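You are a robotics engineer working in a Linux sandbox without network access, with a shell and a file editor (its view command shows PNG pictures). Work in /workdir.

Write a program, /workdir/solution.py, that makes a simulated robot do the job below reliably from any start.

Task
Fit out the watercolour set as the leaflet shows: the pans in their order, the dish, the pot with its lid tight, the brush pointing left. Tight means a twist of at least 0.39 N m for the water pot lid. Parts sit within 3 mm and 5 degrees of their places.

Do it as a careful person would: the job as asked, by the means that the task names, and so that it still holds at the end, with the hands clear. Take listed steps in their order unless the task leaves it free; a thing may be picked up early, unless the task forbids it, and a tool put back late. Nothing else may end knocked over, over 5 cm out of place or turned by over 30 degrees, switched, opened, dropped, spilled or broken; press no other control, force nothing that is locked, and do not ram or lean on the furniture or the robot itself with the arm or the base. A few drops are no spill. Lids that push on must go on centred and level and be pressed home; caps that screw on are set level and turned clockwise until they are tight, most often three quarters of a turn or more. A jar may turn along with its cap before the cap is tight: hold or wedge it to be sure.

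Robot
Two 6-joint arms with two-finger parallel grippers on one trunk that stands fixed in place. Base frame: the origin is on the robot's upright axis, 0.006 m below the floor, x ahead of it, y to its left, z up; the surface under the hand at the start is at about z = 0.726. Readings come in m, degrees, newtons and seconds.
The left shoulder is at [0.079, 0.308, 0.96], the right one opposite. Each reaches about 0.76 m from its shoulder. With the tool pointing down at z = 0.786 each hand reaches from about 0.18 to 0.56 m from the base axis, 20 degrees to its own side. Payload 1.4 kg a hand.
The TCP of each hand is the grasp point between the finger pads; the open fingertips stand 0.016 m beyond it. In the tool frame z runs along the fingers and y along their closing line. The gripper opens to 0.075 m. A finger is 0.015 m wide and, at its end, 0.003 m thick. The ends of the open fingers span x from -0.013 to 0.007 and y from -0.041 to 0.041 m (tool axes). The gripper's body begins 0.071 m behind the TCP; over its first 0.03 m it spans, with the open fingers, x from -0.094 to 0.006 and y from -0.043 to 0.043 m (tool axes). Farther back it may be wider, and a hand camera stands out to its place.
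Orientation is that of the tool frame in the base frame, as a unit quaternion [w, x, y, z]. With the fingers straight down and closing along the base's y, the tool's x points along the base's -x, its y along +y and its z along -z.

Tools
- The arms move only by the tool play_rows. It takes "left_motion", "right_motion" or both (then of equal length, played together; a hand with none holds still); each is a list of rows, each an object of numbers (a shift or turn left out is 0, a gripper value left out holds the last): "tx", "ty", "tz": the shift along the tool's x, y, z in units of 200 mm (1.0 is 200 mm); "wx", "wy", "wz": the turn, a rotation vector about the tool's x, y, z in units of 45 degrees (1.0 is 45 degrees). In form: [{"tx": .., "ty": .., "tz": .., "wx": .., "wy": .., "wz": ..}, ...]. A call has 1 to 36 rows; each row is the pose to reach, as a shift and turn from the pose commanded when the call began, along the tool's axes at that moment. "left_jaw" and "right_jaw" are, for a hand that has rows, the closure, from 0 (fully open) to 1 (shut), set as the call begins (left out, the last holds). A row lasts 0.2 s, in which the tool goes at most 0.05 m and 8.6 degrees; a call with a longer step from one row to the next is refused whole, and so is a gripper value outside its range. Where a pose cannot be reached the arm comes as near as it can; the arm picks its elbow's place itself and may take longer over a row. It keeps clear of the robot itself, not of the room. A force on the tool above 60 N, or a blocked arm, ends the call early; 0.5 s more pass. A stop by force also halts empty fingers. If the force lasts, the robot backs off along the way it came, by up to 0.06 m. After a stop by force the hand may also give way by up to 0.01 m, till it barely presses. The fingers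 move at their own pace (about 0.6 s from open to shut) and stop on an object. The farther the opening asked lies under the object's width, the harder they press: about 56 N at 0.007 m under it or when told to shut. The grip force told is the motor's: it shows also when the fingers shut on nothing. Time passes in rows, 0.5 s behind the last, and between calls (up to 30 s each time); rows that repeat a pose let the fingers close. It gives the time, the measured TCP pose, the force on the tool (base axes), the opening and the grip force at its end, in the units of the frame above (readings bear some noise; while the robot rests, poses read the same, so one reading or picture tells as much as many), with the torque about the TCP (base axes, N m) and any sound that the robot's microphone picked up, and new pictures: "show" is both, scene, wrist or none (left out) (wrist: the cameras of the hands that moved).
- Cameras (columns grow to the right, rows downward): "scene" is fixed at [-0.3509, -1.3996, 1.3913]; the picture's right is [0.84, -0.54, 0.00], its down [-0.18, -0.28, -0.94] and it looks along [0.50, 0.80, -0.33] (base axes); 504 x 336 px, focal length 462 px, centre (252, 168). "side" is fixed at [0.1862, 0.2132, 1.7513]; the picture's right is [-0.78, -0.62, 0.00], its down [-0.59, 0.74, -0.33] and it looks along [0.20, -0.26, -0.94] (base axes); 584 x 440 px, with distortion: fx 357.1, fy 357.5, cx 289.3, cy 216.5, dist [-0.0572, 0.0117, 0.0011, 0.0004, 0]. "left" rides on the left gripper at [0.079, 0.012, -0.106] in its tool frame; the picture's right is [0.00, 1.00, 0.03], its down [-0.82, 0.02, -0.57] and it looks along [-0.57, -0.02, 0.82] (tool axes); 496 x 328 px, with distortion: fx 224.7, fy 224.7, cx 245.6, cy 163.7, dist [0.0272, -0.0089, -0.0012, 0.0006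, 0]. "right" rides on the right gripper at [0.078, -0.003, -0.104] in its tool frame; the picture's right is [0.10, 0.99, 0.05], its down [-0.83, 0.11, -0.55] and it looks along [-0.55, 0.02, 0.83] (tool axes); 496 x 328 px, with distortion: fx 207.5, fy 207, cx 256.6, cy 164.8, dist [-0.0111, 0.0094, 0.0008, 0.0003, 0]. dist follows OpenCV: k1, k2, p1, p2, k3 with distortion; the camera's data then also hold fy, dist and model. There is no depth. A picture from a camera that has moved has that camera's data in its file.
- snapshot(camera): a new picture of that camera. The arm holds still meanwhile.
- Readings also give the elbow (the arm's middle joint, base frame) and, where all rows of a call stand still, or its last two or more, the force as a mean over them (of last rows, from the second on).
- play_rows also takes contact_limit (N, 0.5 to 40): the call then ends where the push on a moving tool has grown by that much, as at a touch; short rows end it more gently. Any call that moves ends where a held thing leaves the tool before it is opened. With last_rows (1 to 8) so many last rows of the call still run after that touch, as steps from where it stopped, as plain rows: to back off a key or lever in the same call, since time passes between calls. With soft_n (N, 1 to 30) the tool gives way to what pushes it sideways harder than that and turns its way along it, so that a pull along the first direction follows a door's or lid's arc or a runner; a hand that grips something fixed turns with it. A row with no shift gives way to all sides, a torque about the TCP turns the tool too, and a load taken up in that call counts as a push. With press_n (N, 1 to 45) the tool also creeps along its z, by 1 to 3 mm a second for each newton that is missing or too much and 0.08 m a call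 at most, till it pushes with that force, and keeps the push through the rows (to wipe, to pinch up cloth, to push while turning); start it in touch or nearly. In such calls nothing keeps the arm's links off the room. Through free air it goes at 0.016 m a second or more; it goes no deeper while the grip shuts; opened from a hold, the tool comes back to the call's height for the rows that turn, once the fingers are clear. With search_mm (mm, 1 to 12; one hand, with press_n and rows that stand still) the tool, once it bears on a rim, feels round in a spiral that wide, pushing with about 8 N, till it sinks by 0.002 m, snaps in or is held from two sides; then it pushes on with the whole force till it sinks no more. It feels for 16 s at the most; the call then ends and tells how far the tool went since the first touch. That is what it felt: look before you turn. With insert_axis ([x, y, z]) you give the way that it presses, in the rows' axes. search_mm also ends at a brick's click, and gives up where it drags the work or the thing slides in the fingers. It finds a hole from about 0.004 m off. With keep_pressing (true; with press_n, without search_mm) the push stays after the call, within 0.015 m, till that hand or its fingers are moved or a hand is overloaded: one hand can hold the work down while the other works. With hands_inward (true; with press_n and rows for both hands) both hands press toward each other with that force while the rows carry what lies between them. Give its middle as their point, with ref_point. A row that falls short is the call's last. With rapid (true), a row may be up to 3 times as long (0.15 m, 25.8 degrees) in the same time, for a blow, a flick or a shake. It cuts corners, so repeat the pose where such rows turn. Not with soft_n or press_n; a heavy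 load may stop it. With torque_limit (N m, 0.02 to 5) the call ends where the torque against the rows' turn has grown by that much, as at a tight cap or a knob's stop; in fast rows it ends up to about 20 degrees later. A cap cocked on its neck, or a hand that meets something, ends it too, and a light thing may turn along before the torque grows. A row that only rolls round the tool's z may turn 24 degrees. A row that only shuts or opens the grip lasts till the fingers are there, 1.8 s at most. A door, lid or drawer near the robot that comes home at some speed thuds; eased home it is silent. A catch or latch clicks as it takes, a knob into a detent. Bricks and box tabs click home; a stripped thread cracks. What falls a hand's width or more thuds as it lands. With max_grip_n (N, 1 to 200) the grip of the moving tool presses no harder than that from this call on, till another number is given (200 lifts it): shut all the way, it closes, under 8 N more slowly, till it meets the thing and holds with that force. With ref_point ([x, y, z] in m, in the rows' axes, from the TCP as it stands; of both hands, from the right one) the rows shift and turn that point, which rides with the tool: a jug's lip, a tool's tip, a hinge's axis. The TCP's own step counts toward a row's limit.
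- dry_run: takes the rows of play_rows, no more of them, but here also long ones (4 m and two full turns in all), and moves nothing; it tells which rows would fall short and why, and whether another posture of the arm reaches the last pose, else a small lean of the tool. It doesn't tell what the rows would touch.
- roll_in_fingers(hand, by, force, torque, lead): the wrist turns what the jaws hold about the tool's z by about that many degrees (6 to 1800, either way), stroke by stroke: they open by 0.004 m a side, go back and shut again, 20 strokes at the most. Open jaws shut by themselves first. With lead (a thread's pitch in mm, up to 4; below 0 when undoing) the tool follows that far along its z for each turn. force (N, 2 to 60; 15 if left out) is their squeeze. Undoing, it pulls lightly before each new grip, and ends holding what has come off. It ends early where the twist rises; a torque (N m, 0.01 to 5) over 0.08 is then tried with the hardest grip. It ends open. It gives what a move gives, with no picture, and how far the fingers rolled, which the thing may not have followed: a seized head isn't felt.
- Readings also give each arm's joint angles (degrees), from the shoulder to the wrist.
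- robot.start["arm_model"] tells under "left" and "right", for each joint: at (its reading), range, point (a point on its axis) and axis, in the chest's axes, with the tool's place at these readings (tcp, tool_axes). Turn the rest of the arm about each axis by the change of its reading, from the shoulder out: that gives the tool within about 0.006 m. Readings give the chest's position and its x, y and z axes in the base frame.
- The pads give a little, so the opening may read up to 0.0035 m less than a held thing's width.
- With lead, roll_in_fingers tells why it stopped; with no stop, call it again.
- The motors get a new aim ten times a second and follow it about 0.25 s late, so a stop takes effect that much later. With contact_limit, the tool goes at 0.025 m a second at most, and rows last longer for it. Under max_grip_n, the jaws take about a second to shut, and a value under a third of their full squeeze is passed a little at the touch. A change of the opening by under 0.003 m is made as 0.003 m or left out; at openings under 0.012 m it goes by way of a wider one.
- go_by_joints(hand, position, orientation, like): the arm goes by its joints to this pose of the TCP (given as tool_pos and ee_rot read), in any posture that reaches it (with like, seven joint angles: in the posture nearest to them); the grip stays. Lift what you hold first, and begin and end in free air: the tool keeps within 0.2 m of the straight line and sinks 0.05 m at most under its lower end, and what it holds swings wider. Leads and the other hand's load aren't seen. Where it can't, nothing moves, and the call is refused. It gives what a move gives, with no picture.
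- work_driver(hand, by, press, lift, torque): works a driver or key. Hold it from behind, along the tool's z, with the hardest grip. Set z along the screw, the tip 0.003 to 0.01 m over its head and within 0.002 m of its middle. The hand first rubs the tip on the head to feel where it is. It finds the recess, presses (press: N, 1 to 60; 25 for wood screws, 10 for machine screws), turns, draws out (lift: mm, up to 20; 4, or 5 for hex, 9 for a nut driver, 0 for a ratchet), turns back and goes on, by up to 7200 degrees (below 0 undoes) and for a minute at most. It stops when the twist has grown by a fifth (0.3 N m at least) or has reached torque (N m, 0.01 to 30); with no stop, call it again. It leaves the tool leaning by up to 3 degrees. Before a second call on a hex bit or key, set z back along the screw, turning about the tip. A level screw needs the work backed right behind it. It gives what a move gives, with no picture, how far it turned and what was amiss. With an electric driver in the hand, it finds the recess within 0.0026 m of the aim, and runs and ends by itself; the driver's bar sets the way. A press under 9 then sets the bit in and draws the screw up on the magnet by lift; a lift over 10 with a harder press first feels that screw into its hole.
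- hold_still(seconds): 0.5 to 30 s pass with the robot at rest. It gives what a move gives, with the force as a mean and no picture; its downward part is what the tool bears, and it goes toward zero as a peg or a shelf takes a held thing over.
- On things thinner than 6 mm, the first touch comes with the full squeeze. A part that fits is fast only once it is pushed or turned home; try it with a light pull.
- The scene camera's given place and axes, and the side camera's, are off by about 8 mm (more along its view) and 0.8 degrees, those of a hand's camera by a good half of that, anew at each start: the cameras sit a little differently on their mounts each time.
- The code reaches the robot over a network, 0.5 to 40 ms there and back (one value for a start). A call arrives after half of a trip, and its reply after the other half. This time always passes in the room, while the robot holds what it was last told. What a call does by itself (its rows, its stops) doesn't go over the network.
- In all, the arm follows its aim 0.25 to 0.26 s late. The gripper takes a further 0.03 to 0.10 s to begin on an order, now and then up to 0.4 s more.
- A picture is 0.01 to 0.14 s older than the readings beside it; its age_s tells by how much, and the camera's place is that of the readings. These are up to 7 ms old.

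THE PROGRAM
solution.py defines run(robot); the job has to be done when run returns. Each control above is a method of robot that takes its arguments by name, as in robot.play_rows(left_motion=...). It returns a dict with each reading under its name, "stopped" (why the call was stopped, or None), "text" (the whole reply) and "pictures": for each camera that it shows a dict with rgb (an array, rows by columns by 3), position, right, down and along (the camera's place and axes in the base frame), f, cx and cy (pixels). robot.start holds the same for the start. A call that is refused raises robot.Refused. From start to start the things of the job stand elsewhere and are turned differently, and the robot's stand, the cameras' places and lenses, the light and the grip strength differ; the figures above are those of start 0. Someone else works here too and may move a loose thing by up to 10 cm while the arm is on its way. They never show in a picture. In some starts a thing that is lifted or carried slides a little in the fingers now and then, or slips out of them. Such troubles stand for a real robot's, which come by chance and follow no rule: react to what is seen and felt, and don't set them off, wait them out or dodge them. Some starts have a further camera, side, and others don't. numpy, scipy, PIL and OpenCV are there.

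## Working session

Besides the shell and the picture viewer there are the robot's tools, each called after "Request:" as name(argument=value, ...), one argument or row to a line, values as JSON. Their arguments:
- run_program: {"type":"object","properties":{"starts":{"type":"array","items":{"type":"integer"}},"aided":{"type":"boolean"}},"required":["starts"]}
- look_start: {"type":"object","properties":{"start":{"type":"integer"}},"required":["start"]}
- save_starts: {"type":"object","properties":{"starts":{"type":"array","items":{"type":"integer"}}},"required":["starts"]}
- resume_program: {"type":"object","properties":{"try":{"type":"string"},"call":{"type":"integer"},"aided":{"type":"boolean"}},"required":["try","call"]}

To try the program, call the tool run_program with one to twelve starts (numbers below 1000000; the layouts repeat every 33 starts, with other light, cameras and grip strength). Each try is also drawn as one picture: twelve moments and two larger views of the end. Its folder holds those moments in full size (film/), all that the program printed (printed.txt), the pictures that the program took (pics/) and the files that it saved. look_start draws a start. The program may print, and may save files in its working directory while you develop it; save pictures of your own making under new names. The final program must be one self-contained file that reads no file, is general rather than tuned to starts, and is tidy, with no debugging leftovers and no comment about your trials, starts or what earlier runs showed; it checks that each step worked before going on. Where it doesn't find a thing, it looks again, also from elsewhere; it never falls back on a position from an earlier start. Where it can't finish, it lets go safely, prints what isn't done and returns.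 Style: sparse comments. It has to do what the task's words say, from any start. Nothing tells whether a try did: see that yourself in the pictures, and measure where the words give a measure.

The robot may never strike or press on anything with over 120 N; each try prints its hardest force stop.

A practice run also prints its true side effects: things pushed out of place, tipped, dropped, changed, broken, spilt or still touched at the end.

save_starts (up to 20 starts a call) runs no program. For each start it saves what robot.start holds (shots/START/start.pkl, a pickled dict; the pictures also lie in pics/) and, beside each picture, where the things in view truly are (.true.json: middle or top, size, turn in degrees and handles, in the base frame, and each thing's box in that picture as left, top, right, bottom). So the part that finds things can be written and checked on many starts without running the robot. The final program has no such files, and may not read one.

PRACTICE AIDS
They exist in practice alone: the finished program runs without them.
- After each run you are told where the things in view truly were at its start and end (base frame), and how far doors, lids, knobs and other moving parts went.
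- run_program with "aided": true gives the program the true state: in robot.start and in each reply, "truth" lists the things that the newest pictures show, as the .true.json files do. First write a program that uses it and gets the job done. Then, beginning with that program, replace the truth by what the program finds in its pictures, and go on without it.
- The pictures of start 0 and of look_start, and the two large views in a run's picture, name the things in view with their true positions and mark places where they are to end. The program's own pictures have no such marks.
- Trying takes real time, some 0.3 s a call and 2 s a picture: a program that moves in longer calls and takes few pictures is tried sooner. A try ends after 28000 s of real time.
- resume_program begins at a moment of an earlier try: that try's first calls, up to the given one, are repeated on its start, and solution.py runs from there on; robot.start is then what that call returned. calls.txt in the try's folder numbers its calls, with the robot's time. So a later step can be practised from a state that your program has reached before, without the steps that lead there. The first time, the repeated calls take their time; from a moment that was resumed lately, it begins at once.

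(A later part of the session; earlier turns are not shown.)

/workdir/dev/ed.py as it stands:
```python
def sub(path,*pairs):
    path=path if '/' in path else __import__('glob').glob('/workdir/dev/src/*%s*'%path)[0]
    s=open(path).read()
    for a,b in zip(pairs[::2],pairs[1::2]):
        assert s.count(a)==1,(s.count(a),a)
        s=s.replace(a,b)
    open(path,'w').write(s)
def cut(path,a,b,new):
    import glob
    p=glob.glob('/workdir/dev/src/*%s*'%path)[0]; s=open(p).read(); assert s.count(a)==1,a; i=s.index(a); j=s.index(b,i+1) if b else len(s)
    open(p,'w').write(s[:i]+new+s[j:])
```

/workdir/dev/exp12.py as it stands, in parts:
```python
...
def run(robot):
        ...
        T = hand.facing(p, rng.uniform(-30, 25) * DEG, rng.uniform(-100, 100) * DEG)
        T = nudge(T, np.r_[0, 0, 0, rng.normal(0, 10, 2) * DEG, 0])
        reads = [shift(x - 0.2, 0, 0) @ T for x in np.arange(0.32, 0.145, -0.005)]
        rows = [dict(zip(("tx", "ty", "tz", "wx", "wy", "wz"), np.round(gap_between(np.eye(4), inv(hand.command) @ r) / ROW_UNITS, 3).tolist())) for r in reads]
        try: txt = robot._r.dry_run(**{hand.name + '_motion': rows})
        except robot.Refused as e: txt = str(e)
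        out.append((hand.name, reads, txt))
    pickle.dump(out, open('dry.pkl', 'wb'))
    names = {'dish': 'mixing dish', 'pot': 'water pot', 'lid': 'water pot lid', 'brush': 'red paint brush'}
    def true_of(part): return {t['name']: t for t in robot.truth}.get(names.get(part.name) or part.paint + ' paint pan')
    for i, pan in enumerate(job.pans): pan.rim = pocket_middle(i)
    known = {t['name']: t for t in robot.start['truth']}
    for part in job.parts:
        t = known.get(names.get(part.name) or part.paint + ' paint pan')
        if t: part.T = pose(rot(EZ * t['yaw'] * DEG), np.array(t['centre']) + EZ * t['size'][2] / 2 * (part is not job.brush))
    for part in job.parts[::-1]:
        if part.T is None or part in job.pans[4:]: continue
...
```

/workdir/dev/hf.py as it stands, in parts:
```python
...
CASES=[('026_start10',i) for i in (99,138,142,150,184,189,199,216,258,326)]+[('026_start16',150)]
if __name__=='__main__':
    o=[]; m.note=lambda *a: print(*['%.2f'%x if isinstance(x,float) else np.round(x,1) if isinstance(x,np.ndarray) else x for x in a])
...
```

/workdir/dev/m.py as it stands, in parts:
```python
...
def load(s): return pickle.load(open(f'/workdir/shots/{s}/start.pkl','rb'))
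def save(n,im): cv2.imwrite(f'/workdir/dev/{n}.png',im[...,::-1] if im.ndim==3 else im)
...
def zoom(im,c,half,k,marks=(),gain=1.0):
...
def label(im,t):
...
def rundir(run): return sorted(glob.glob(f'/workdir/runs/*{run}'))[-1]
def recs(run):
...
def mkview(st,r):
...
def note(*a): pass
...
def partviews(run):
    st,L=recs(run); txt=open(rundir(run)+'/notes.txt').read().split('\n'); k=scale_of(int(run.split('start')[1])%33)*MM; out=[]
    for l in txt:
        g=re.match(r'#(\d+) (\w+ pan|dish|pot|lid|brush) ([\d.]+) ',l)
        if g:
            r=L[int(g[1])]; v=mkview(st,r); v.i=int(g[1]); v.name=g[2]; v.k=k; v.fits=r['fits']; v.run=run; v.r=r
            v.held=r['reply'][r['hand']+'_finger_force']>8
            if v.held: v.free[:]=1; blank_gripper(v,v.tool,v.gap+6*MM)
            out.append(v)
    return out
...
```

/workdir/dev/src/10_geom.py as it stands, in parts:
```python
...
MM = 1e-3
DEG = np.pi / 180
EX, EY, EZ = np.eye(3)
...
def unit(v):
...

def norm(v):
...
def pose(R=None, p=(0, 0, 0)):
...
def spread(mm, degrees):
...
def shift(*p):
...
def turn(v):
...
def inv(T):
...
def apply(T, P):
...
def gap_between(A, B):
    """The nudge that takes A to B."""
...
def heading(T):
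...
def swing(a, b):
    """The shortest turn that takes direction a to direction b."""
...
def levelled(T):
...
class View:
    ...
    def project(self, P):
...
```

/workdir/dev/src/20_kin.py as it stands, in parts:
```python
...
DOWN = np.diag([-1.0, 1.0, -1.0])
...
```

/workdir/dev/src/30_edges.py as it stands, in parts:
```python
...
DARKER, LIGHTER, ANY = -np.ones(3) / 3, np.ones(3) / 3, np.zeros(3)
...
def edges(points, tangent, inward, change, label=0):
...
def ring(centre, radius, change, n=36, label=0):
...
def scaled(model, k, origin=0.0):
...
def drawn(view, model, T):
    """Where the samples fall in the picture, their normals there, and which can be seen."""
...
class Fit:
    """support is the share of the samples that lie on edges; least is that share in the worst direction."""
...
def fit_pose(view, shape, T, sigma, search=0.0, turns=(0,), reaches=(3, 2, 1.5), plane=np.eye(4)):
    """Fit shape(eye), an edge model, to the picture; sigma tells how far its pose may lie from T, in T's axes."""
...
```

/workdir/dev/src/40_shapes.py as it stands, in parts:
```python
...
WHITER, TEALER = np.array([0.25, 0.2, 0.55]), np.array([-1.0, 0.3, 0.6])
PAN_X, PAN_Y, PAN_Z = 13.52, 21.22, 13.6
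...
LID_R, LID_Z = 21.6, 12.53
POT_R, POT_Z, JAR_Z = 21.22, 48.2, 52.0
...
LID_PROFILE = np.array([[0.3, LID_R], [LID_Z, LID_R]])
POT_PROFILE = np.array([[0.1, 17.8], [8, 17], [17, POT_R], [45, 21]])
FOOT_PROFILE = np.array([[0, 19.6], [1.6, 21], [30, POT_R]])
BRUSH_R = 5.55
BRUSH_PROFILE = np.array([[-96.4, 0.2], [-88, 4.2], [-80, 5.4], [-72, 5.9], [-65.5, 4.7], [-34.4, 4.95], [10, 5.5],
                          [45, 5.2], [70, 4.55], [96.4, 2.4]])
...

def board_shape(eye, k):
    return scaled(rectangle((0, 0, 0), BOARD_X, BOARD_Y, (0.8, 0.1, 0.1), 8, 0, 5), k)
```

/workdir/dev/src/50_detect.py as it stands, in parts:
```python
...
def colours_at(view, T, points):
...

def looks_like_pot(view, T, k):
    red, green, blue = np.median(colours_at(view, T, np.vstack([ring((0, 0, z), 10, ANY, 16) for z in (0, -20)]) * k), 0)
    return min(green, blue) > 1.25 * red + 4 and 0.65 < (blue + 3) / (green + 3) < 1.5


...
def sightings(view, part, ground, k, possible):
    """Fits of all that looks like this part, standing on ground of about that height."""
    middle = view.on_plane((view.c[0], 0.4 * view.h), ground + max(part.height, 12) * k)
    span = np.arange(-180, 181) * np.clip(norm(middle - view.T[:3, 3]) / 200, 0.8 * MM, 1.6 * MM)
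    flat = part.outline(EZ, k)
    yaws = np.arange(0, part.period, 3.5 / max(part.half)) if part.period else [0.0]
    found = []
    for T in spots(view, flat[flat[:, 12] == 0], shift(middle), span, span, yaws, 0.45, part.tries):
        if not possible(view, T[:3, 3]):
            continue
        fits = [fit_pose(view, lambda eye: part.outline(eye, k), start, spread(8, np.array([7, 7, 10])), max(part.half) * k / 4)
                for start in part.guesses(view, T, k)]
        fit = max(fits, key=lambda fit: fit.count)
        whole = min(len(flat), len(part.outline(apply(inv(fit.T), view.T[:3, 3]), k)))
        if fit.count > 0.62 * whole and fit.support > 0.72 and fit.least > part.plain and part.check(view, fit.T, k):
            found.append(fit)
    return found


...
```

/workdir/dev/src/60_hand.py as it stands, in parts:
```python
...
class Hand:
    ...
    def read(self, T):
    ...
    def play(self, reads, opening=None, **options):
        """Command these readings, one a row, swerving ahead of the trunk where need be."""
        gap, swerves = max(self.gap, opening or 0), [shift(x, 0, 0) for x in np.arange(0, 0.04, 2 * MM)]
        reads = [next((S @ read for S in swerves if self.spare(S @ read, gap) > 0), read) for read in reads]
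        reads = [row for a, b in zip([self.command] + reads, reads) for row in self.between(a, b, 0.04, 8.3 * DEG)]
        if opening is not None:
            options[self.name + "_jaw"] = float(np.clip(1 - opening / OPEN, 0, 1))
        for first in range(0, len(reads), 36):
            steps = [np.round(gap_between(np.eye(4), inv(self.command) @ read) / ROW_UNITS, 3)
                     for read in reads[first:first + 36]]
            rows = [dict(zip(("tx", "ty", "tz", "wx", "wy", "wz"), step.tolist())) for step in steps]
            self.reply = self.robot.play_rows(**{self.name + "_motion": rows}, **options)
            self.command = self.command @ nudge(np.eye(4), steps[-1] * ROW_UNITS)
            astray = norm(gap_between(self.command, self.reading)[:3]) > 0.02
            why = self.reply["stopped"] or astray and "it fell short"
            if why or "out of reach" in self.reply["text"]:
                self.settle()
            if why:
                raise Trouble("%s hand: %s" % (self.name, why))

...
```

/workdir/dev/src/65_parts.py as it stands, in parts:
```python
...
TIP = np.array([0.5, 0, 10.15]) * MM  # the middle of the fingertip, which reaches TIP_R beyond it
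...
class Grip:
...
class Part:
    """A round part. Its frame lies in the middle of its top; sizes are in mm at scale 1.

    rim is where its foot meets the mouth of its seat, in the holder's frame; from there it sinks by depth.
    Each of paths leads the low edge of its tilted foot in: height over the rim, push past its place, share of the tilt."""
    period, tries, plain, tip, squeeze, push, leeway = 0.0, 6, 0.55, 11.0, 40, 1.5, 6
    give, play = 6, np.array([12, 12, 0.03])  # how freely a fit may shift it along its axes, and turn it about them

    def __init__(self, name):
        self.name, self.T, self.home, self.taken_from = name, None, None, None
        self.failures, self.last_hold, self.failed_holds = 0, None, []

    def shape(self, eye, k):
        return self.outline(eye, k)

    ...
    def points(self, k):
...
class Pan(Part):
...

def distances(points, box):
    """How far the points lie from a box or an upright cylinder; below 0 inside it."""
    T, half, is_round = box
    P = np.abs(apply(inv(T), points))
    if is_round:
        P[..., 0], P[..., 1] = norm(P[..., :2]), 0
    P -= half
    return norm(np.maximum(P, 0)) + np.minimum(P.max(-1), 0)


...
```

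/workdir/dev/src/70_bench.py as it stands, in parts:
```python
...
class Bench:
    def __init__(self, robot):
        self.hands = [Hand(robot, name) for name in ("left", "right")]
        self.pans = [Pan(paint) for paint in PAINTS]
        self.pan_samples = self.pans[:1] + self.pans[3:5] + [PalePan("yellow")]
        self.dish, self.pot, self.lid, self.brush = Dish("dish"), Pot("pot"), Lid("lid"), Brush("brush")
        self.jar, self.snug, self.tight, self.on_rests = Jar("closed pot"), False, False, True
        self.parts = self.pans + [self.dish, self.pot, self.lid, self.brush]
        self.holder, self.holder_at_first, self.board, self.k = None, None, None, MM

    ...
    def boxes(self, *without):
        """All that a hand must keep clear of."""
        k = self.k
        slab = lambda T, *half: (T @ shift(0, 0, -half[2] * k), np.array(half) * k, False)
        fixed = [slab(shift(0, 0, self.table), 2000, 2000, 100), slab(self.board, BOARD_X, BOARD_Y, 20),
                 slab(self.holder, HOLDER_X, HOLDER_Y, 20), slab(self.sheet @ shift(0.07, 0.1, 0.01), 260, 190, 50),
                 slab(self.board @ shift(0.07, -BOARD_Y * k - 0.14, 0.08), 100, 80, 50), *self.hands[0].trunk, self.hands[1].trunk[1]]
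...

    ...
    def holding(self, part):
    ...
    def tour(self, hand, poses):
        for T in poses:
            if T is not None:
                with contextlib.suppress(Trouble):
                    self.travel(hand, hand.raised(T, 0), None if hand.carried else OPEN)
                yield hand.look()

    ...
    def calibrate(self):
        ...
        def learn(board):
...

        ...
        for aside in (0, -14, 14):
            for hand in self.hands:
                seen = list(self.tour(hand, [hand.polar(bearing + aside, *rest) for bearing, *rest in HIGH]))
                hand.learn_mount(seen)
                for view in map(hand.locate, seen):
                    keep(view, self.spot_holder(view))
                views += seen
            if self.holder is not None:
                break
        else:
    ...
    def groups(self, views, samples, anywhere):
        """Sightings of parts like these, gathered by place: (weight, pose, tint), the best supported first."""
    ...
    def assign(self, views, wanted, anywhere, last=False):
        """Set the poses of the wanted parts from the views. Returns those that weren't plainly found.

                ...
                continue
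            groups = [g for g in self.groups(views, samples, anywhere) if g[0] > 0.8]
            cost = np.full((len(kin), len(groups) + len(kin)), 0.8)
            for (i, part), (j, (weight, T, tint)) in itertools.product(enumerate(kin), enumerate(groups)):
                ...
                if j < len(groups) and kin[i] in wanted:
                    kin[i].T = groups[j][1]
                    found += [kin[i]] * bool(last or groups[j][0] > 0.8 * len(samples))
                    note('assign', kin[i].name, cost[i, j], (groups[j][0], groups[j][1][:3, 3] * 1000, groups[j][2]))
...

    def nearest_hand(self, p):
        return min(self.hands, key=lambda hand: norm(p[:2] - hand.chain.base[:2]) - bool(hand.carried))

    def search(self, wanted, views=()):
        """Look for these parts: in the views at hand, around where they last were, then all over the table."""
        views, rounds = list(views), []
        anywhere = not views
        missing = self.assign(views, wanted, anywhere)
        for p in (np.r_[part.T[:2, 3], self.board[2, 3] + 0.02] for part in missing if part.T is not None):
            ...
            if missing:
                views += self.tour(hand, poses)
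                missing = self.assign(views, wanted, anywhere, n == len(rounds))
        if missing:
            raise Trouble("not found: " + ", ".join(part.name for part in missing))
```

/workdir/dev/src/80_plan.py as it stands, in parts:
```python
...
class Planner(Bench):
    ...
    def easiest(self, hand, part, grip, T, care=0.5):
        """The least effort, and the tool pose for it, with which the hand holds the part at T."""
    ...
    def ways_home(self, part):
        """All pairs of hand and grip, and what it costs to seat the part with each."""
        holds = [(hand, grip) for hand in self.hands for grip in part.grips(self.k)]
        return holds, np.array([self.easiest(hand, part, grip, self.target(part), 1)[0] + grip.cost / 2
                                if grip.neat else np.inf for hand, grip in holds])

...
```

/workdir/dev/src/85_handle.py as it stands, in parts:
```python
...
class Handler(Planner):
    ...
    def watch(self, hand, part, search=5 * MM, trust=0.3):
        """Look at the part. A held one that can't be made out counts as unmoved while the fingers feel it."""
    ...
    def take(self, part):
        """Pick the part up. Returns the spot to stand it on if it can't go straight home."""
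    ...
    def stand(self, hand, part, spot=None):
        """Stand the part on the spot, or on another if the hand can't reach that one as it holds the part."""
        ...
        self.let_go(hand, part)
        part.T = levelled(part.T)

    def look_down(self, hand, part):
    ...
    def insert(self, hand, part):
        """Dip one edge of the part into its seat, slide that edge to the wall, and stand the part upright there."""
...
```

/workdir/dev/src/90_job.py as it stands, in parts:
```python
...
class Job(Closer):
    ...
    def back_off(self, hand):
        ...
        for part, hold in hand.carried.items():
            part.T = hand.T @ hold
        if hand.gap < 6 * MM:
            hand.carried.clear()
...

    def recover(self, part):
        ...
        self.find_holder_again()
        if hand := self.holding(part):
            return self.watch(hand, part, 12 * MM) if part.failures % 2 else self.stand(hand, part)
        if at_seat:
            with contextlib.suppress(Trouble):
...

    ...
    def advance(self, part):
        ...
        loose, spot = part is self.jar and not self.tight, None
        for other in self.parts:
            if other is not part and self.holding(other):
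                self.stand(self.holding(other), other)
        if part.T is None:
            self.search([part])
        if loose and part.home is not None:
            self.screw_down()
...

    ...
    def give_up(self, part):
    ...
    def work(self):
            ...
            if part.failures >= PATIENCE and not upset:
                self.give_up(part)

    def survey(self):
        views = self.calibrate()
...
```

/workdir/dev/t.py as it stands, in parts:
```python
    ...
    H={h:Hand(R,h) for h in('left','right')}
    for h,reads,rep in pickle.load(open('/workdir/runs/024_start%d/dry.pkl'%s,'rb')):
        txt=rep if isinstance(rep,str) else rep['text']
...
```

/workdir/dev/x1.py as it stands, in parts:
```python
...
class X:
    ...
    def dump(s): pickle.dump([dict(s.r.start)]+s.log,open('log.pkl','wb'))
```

View /workdir/dev/a.png

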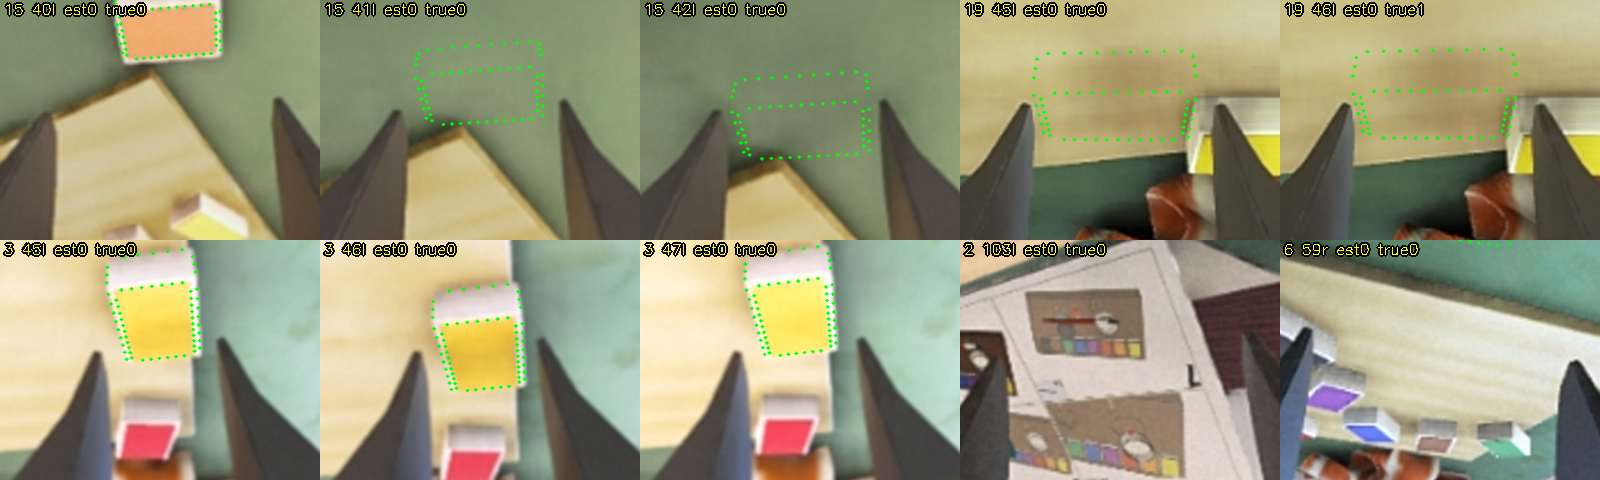

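```bash
cd /workdir/dev && grep -A1 UNSEEN ../runs/02[36]_start*/notes.txt | grep reach | sed 's/.*runs.//; s/.notes.txt-/ /' | cut -d' ' -f1-4 | tr '\n' ';'; python3 - <<'E'
from ed import *
sub('85_','''                with contextlib.suppress(Trouble):
                    self.watch(hand, part)
''','''                with contextlib.suppress(() if above and part.failures < 3 else Trouble):
                    self.watch(hand, part)
''')
sub('60_','''            astray = norm(gap_between(self.command, self.reading)[:3]) > 0.02
''','''            short = "out of reach" in self.reply["text"]
            astray = norm(gap_between(self.command, self.reading)[:3]) > (0.02 if short else 0.035)
''','''            if why or "out of reach" in self.reply["text"]:''','''            if why or short:''')
E
cat > tp.py <<'E'
from m import *
import m
CASES=[(1,75,'pot'),(6,75,'pot'),(14,73,'pot'),(15,79,'pot'),(17,75,'pot'),(1,98,0),(13,111,0),(1,122,0),(6,94,0),(6,113,0),(13,91,0),(14,128,0)]
def case(n):
    f='/tmp/sv/tip%d.pkl'%n; s,i,_=CASES[n]; run='024_start%d'%s
    if not os.path.exists(f):
        st,L=recs(run); name=re.search(r'#%d DROP (pot|\w+ pan)'%i,open(rundir(run)+'/notes.txt').read())[1]
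        x=next(x for x in L[i::-1] if 'follow' in x); pickle.dump((st,L[i:i+5],name,x['k'],x['follow'][0]),open(f,'wb'))
    st,L,name,k,fo=pickle.load(open(f,'rb'))
    class R: start=st
    b=Job(R); b.k,b.board,b.holder=k,fo['board'],fo['holder']; V=[]
    for r in L:
        v=mkview(st,r); v.hand=b.hands[r['hand']=='right']; v.found={}; v.hand.white=v.white; v.hand.play=lambda *a:0; V.append(v)
    t=[t for r in L for t in r['reply'].get('truth',[]) if t['name']==name.replace('pot','water pot').replace(' pan',' paint pan')][-1]
    return b,V,[p for p in b.parts if p.name==name][0],t
if __name__=='__main__':
    o=[]
    for n in range(12):
        b,V,p,t=case(n); print(p.name,t['centre'],t['yaw'],t['tilt'],end='; ')
        o.append(np.vstack([label(zoom(v.rgb,v.project(np.array(t['centre'])),48,1.5),n) for v in V[1:]]))
    save('a',np.hstack(o))
E
python3 tp.py
```

```text
023_start11 #181 reach 16.3;023_start11 #182 reach 0;023_start13 #232 reach 35;023_start13 #233 reach 0;023_start13 #554 reach 0;023_start13 #562 reach 0;023_start13 #594 reach 0;023_start13 #603 reach 0;023_start13 #612 reach 0;023_start7 #42 reach 0;026_start10 #205 reach 0;026_start15 #41 reach 16.3;026_start15 #42 reach 0;026_start19 #41 reach 16.3;026_start19 #42 reach 0;026_start19 #43 reach 0;026_start19 #44 reach 0;026_start19 #45 reach 0;026_start19 #46 reach 0;Traceback (most recent call last):
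  File "/workdir/dev/tp.py", line 19, in <module>
    b,V,p,t=case(n); print(p.name,t['centre'],t['yaw'],t['tilt'],end='; ')
            ~~~~^^^
  File "/workdir/dev/tp.py", line 6, in case
    if not os.path.exists(f):
           ^^
NameError: name 'os' is not defined. Did you mean: 's'? Or did you forget to import 'os'?
```

View /workdir/dev/a.png

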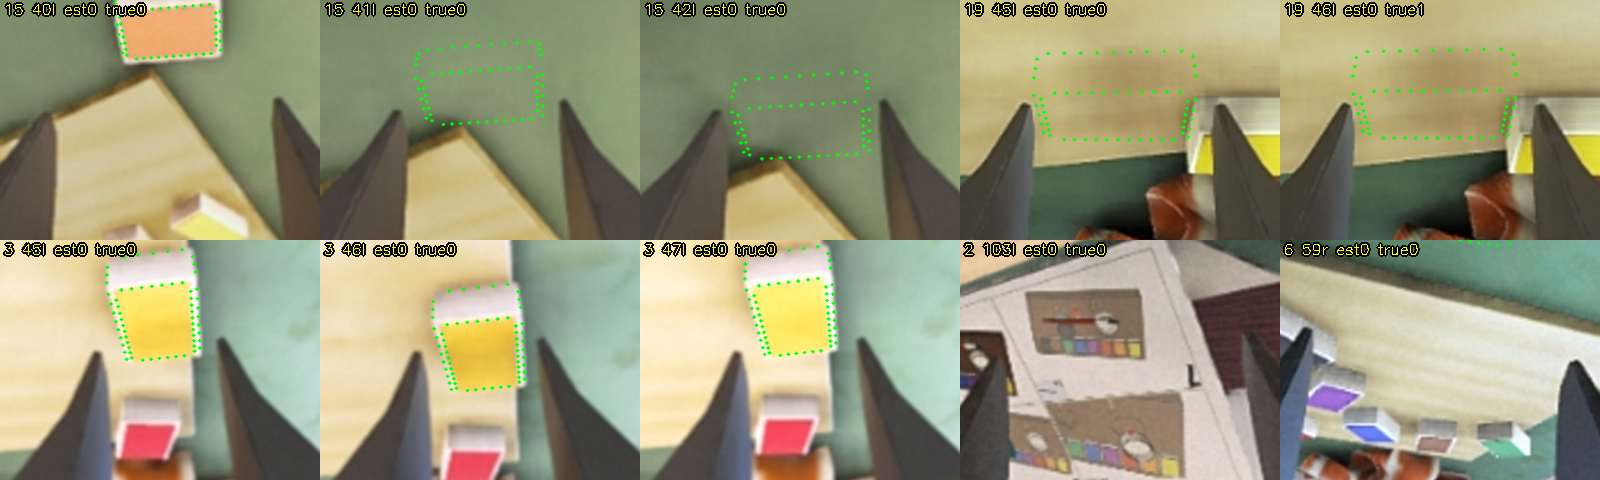

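```bash
cd /workdir/dev && sed -i 's/^import m$/import m, os/' tp.py && python3 tp.py
```

```text
pot [0.275, -0.337, 0.743] -24.0 90; pot [0.587, -0.188, 0.76] -79.0 90; pot [0.377, -0.159, 0.74] -62.0 90; pot [0.452, 0.0, 0.765] 129.0 76; pot [0.433, -0.286, 0.754] 112.0 91; purple pan [0.339, 0.078, 0.729] 35.0 180; yellow pan [0.404, -0.017, 0.746] 43.0 180; orange pan [0.437, 0.216, 0.739] 104.0 79; purple pan [0.465, 0.121, 0.752] -174.0 90; orange pan [0.366, 0.162, 0.751] -28.0 90; red pan [0.447, -0.009, 0.752] 173.0 90; yellow pan [0.483, 0.195, 0.749] -164.0 90; 
```

View /workdir/dev/a.png

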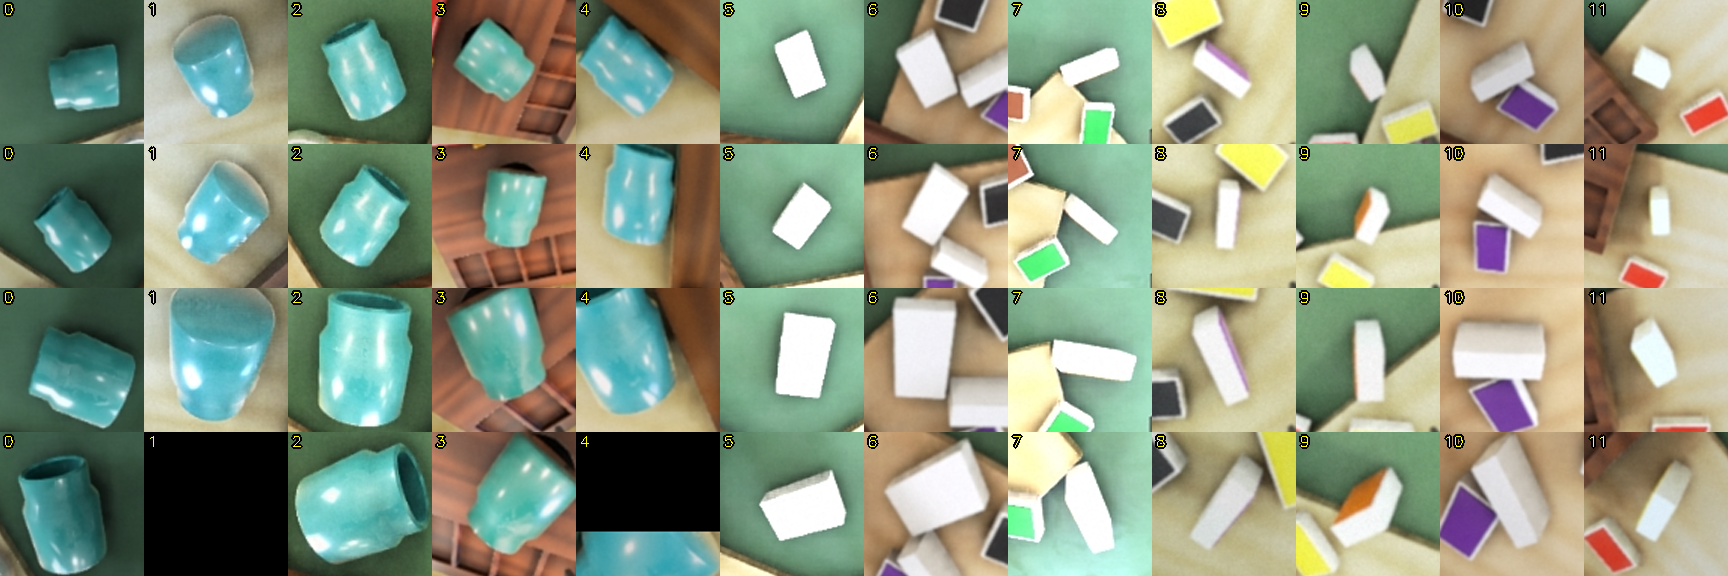

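```bash
cd /workdir/dev && cp -r src /tmp/src_bak6 && python3 - <<'E'
from ed import *
sub('40_','''def board_shape(''','''def hull(points, eye, change, n=80):
    """The outline of a convex body that lies about the origin."""
    P = (points - eye) @ swing(unit(eye), EZ).T
    uv = P[:, :2] / P[:, 2:]
    loop = cv2.convexHull(uv.astype(np.float32), returnPoints=False).ravel()
    loop = np.r_[loop, loop[0]]
    walked = np.r_[0, np.cumsum(norm(np.diff(uv[loop], axis=0)))]
    at = lambda t: np.column_stack([np.interp((np.arange(n) + t) / n * walked[-1], walked, c) for c in points[loop].T])
    return edges(at(0.5), unit(at(0.6) - at(0.4)), -unit(at(0.5)), change)


def board_shape(''','''BRUSH_R = 5.55
''','''WHOLE_POT = np.vstack([POT_PROFILE, [[POT_Z - 1.6, 21], [POT_Z, 19.6]]])
WHOLE_JAR = np.vstack([LID_PROFILE, [LID_Z + 0.1, 17.5], WHOLE_POT[2:] + [JAR_Z - POT_Z, 0]])
BRUSH_R = 5.55
''')
sub('50_','''def looks_like_pot(view, T, k):
    red, green, blue = np.median(colours_at(view, T, np.vstack([ring((0, 0, z), 10, ANY, 16) for z in (0, -20)]) * k), 0)
    return min(green, blue) > 1.25 * red + 4 and 0.65 < (blue + 3) / (green + 3) < 1.5
''','''def is_white(tint):
    return tint.min() > max(0.76 * tint.max(), 0.55)


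def is_teal(red, green, blue):
    return min(green, blue) > 1.25 * red + 4 and 0.65 < (blue + 3) / (green + 3) < 1.5


def looks_like_pot(view, T, k):
    return is_teal(*np.median(colours_at(view, T, np.vstack([ring((0, 0, z), 10, ANY, 16) for z in (0, -20)]) * k), 0))
''','''        fits = [fit_pose(view, lambda eye: part.outline(eye, k), start, spread(8, np.array([7, 7, 10])), max(part.half) * k / 4)
                for start in part.guesses(view, T, k)]
        fit = max(fits, key=lambda fit: fit.count)
''','''        fits = [fit_pose(view, lambda eye: part.outline(eye, k), start, spread(8, np.array([7, 7, 10])),
                         max(max(part.half) / 4, part.vague) * k) for start in part.guesses(view, T, k)]
        fit = max((fit for fit in fits if part.check(view, fit.T, k)), key=lambda fit: fit.count, default=Fit(T))
''',''' and fit.least > part.plain and part.check(view, fit.T, k):''',''' and fit.least > part.plain:''')
sub('65_','''    period, tries, plain, tip, squeeze, push, leeway = 0.0, 6, 0.55, 11.0, 40, 1.5, 6
''','''    period, tries, plain, vague, tip, squeeze, push, leeway = 0.0, 6, 0.55, 0, 11.0, 40, 1.5, 6
''','''        self.failures, self.last_hold, self.failed_holds = 0, None, []
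''','''        self.failures, self.last_hold, self.failed_holds = 0, None, []
        self.upright, self.as_it_lies, self.falls = self, self, []
''','''def distances(points, box):''','''class Fallen(Part):
    """A part that has fallen over. Its frame lies in its middle; a quarter turn that brings x up makes it the righted one."""
    period, vague, play, grasp, clamped = 2 * np.pi, 14, Pan.play, (5, 0, 5), Pan.clamped

    def __init__(self, righted, size, leans=(-40, 54), yaw=0.0):
        super().__init__("fallen " + righted.upright.name)
        self.righted, self.upright, self.leans, self.yaw = righted, righted.upright, leans, yaw
        self.half, self.height, self.bite, self.squeeze = size[:2], size[2], size[2] + 5, righted.squeeze
        self.upright.falls.append(self)

    def quarter(self, k):
        return shift(self.half[0] * k * EX * (self.righted is self.upright)) @ turn(EY * np.pi / 2) @ turn(EZ * self.yaw)

    def guesses(self, view, T, k):
        return [T, T @ turn(EZ * np.pi)]

    def turns(self):
        return [np.eye(4)]

    def grips(self, k):
        """Leaning toward the side that is to come up, or from above to lay it elsewhere."""
        ways = [(np.pi * (pitch > 0), pitch) for pitch in self.leans] + list(itertools.product((0, np.pi), (-20, 0, 20, 35)))
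        return [Grip(shift(np.array(self.grasp) * k) @ turn(EZ * yaw) @ turn(-EY * pitch * DEG) @ pose(DOWN) @ shift(-TIP),
                     2 * self.half[1] * k, 0, neat=pitch in self.leans) for yaw, pitch in ways]

    def box(self, T, k):
        return T, np.r_[self.half, self.height] * k, False


class FallenPan(Fallen):
    """On a side or an end, with the paint toward +x."""
    plain, tries = 0.7, 8

    def outline(self, eye, k):
        model = hull(np.array(list(itertools.product((-k, k), repeat=3))) * (*self.half, self.height), eye, WHITER)
        model[model[:, 2] < -0.5 * self.height * k, 9:12] = ANY
        return model

    def face(self, view, T, k, normal):
        spots = np.array(list(itertools.product((-0.5, 0, 0.5), repeat=3))) * (1 - np.abs(normal)) + normal
        return colours_at(view, T, spots * (*self.half, self.height) * k) / view.hand.white

    def white_on_top(self, view, T, k):
        top = self.face(view, T, k, EZ)
        return is_white(np.median(top, 0)) and top.std(0).mean() < 0.045

    def check(self, view, T, k):
        toward = unit(apply(inv(T), view.T[:3, 3]))[0]
        top, side = (np.median(self.face(view, T, k, normal), 0) + 0.01 for normal in (EZ, np.sign(toward) * EX))
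        return self.white_on_top(view, T, k) and abs(toward) > 0.2 and (np.min(side / top) < 0.42) == (toward > 0)


class UpturnedPan(FallenPan):
    period, turns, guesses, check = np.pi, Pan.turns, Part.guesses, FallenPan.white_on_top


class FallenPot(Fallen):
    """On its side, with its top toward +x."""
    grasp, play = (3, 0, -1), np.array([0.03, 12, 8])

    def __init__(self, righted, profile):
        super().__init__(righted, (righted.height / 2, POT_R, POT_R), (-40, 50, 54))
        self.profile = profile

    def outline(self, eye, k):
        rings = [ring((0, 0, self.half[0] - depth), radius, ANY, 48)[:, 2::-1] for depth, radius in self.profile]
        model = hull(np.vstack(rings), eye / k, TEALER)
        depth = self.half[0] - model[:, 0]
        model[:, 1:3] = unit(model[:, 1:3]) * np.interp(depth, *self.profile.T)[:, None]
        model[(depth < LID_Z) & (self.profile is WHOLE_JAR), 9:13] = 0, 0, 0, 1
        return scaled(model, k)

    def check(self, view, T, k):
        return is_teal(*np.median(colours_at(view, T, ring((-4, 0, 0), 12, ANY, 24) * k), 0))


def distances(points, box):''')
sub('70_','''        self.holder, self.holder_at_first, self.board, self.k = None''','''        for pan in self.pans:
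            UpturnedPan(FallenPan(pan, (PAN_Z / 2, PAN_Y, PAN_X)), (PAN_X, PAN_Y, PAN_Z / 2), (50, -36))
            FallenPan(pan, (PAN_Z / 2, PAN_X, PAN_Y), yaw=np.pi / 2)
        FallenPot(self.pot, WHOLE_POT)
        FallenPot(self.jar, WHOLE_JAR)
        self.holder, self.holder_at_first, self.board, self.k = None''','''        k = self.k
        slab =''','''        k, without = self.k, [part.upright for part in without]
        slab =''','''            groups = [g for g in self.groups(views, samples, anywhere) if g[0] > 0.8]
''','''            groups = [g for g in self.groups(views, samples, anywhere) if g[0] > 0.8 and not (kin is self.pans and is_white(g[2]))]
''','''                    kin[i].T = groups[j][1]
''','''                    kin[i].T, kin[i].as_it_lies = groups[j][1], kin[i]
''','''    def nearest_hand(''','''    def lies_fallen(self, views, part):
        """Whether the views show the part fallen over; if so, note how."""
        seen = [(weight, T, fallen) for fallen in part.falls for weight, T, _ in self.groups(views, [fallen], True)]
        weight, T, fallen = max(seen, key=lambda s: s[0], default=(0, None, None))
        note('fallen', part.name, weight, fallen and (fallen.height, T[:3, 3] * 1000, heading(T) / DEG))
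        if weight > 2:
            part.as_it_lies, part.T, fallen.T = fallen, T, T
        return weight > 2

    def nearest_hand(''','''        views, rounds = list(views), []
        anywhere = not views
''','''        views, anew, rounds, anywhere = list(views), [], [], not views
''','''                views += self.tour(hand, poses)
                missing = self.assign(views, wanted, anywhere, n == len(rounds))
''','''                anew += self.tour(hand, poses)
                missing = [part for part in self.assign(views + anew, wanted, anywhere, n == len(rounds))
                           if not self.lies_fallen(anew, part)]
''')
sub('80_','''        return holds, np.array([self.easiest(''','''        if part is not part.upright:
            return holds, np.array([norm(part.T[:3, 3] - hand.chain.base) if grip.neat else np.inf for hand, grip in holds])
        return holds, np.array([self.easiest(''','what it costs to seat the part with each.','what it costs to seat the part with each, or to turn a fallen one up.')
sub('85_','''        part.T = levelled(part.T)
''','''        part.T = part.upright.T = levelled(part.T)

    def turn_up(self, fallen):
        """Give a fallen part a quarter turn, or first lay it where that can be done."""
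        spot = self.take(fallen)
        hand, part = self.holding(fallen), fallen
        if spot is None:
            hold = min((hand.carried[fallen] @ S @ fallen.quarter(self.k) for S in fallen.turns()), key=lambda T: T[2, 2])
            part = fallen.upright.as_it_lies = fallen.righted
            hand.carried, part.T = {part: hold}, hand.T @ hold
        self.stand(hand, part, spot)
''')
sub('90_','''            part.T = hand.T @ hold
''','''            part.T = part.upright.T = hand.T @ hold
''','''        if hand := self.holding(part):
            return self.watch(hand, part, 12 * MM) if part.failures % 2 else self.stand(hand, part)
''','''        if hand := self.holding(held := part.as_it_lies):
            return self.watch(hand, held, 12 * MM) if part.failures % 2 else self.stand(hand, held)
''','''        for other in self.parts:
            if other is not part and self.holding(other):
                self.stand(self.holding(other), other)
        if part.T is None:
            self.search([part])
''','''        for hand in self.hands:
            for other in set(hand.carried) - {part}:
                self.stand(hand, other)
        if part.T is None:
            self.search([part])
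        if part.as_it_lies is not part:
            return self.turn_up(part.as_it_lies)
''','''                self.give_up(part)

    def survey''','''                self.give_up(part.as_it_lies)

    def survey''')
E
cat > /tmp/t10.py <<'E'
import sys,time; sys.path.insert(0,'/workdir/dev')
from tp import *
o=[]
for n in range(12):
    b,V,p,t=case(n); V=V[:3]; c=np.array(t['centre']); t0=time.time(); p.T=shift(c)
    G=lambda S:[(round(float(g[0]),1),int(norm(g[1][:2,3]-c[:2])*1000),int(heading(g[1])/DEG)) for g in b.groups(V,S,True) if g[0]>0.3 and (S[0] in p.falls or norm(g[1][:2,3]-c[:2])<0.03 and not is_white(g[2]))]
    print(n,t['tilt'],t['yaw'],'up',G(b.pan_samples if p in b.pans else [p]),[G([f]) for f in p.falls],'%.0fs'%(time.time()-t0)); col=[]
    for v in V:
        mk=[]
        for f,cl in zip(p.falls,((255,0,0),(0,0,255),(255,0,255))):
            for x in v.found[f]: mk+=[(drawn(v,f.outline(apply(inv(x.T),v.T[:3,3]),b.k),x.T)[0][::3],cl),(v.project(apply(x.T,np.outer(np.arange(0,.03,.002),EX))),cl)]
        col.append(label(zoom(v.rgb,v.project(c),48,1.5,mk),n))
    o.append(np.vstack(col))
save('a',np.hstack(o))
E
python3 /tmp/t10.py
```

```text
0 90 -24.0 up [] [[(4.3, 11, -111)]] 3s
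1 90 -79.0 up [] [[(1.4, 2, 10)]] 3s
2 90 -62.0 up [] [[(2.6, 2, -152)]] 3s
3 76 129.0 up [] [[(1.6, 15, -21)]] 3s
4 91 112.0 up [] [[(3.7, 14, -161)]] 3s
5 180 35.0 up [] [[], [(5.4, 8, 35)], []] 12s
6 180 43.0 up [] [[], [(4.4, 6, 42)], []] 12s
7 79 104.0 up [] [[(0.8, 8, -30)], [(3.8, 164, 35)], []] 12s
8 90 -174.0 up [] [[(1.0, 3, -96)], [], []] 12s
9 90 -28.0 up [] [[], [], []] 12s
10 90 173.0 up [] [[(2.6, 8, -41)], [], []] 12s
11 90 -164.0 up [] [[], [], [(0.4, 5, -70)]] 12s
```

View /workdir/dev/a.png

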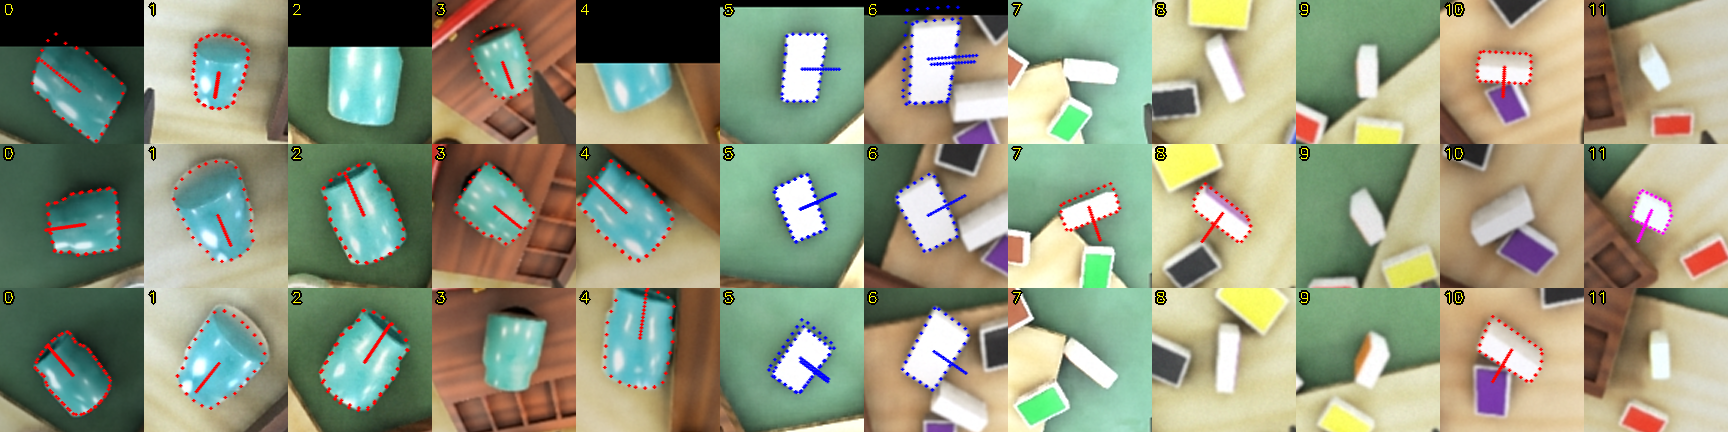

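```bash
cd /workdir/dev; ls; wc -l src/*.py; cat mk.sh; cat exp12.py | head -80
```

```text
a.png
arm.pkl
at.py
b.png
base0.py
c.png
cal.py
calib.pkl
dbg.py
deta.pkl
detb.pkl
ed.py
er.py
errmodel.py
exp1.py
exp10.py
exp11.py
exp12.py
exp13.py
exp2.py
exp3.py
exp4.py
exp5.py
exp6.py
exp7.py
exp8.py
exp9.py
fingerfit.py
hf.py
hf2.py
holderfit.py
hs.py
hv.py
m.py
mk.sh
ms.py
n.sh
old_shapes.txt
pans.pkl
rp.py
shapecal.py
show.py
sm.py
src
sv.py
t.py
t2.py
t3.py
t_kin.py
tb.py
tb2.py
tdet.py
tg.py
tp.py
tplan.py
tr.py
tr.sh
tt.py
tw.py
tws.py
x1.py
   172 src/10_geom.py
    61 src/20_kin.py
   164 src/30_edges.py
   201 src/40_shapes.py
   198 src/50_detect.py
   262 src/60_hand.py
   285 src/65_parts.py
   285 src/70_bench.py
    86 src/80_plan.py
   301 src/85_handle.py
   138 src/88_lid.py
   161 src/90_job.py
  2314 total
cd /workdir/dev; for f in src/*.py $1 dbg.py; do cat $f; echo; echo; done > ../solution.py; python3 -c "import ast;ast.parse(open('../solution.py').read())"
import pickle
def run(robot):
    job = Job(robot); rng = np.random.default_rng(int(robot.start['left_tool_pos'][0] * 1e4))
    job.calibrate(); out = []
    for hand in job.hands: job.park(hand)
    for n in range(40):
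        hand = job.hands[n % 2]
        y = hand.side * rng.uniform(-0.2, 0.5); p = np.array([0.2, y, job.table + rng.uniform(0.015, 0.13)])
        T = hand.facing(p, rng.uniform(-30, 25) * DEG, rng.uniform(-100, 100) * DEG)
        T = nudge(T, np.r_[0, 0, 0, rng.normal(0, 10, 2) * DEG, 0])
        reads = [shift(x - 0.2, 0, 0) @ T for x in np.arange(0.32, 0.145, -0.005)]
        rows = [dict(zip(("tx", "ty", "tz", "wx", "wy", "wz"), np.round(gap_between(np.eye(4), inv(hand.command) @ r) / ROW_UNITS, 3).tolist())) for r in reads]
        try: txt = robot._r.dry_run(**{hand.name + '_motion': rows})
        except robot.Refused as e: txt = str(e)
        out.append((hand.name, reads, txt))
    pickle.dump(out, open('dry.pkl', 'wb'))
    names = {'dish': 'mixing dish', 'pot': 'water pot', 'lid': 'water pot lid', 'brush': 'red paint brush'}
    def true_of(part): return {t['name']: t for t in robot.truth}.get(names.get(part.name) or part.paint + ' paint pan')
    for i, pan in enumerate(job.pans): pan.rim = pocket_middle(i)
    known = {t['name']: t for t in robot.start['truth']}
    for part in job.parts:
        t = known.get(names.get(part.name) or part.paint + ' paint pan')
        if t: part.T = pose(rot(EZ * t['yaw'] * DEG), np.array(t['centre']) + EZ * t['size'][2] / 2 * (part is not job.brush))
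    for part in job.parts[::-1]:
        if part.T is None or part in job.pans[4:]: continue
        for rep in range(2):
            try:
                job.take(part); hand = job.holding(part)
                cost, tool = job.easiest(hand, part, job.as_held(hand, part), job.target(part), 1)
                play, rows = hand.play, []
                hand.play = lambda r, o=None: rows.extend(r)
                try: job.travel(hand, hand.raised(tool if cost < 20 else hand.facing(np.r_[0.35, 0.1 * hand.side, job.table + 0.05]), 0.03))
                finally: del hand.play
                j = int(rng.uniform(0.1, 0.75) * len(rows)) + 1
                hand.play(rows[:j]); z = (hand.T @ hand.carried[part])[2, 3] - part.height * job.k - job.table
                hand.carried.clear(); p = hand.T[:3, 3]
                hand.play(rows[j:j + 4] + rows[j:j + 4][-1:] * 3, hand.gap + 0.012)
                hand.step(EZ * 0.04, 0.02)
                list(job.tour(hand, [hand.aimed(np.r_[p[:2], job.table], 0.28)]))
                t = true_of(part); note('DROP', part.name, z * 1000, t and (t['centre'], t['tilt']))
                if not t: part.T = None; break
                part.T = pose(rot(EZ * t['yaw'] * DEG), np.array(t['centre']) + EZ * part.height * job.k / 2 * (part is not job.brush))
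                if t['tilt'] > 8 and part is not job.brush:
                    list(job.tour(hand, [hand.aimed(np.array(t['centre']), *a) for a in ((0.24, -30), (0.24, 30), (0.17, 0), (0.17, 60, 20))]))
                    break
            except Trouble as e:
                note('TROUBLE', e)
                for hand in job.hands:
                    with contextlib.suppress(Trouble): job.back_off(hand); job.give_up(part)
                break
```

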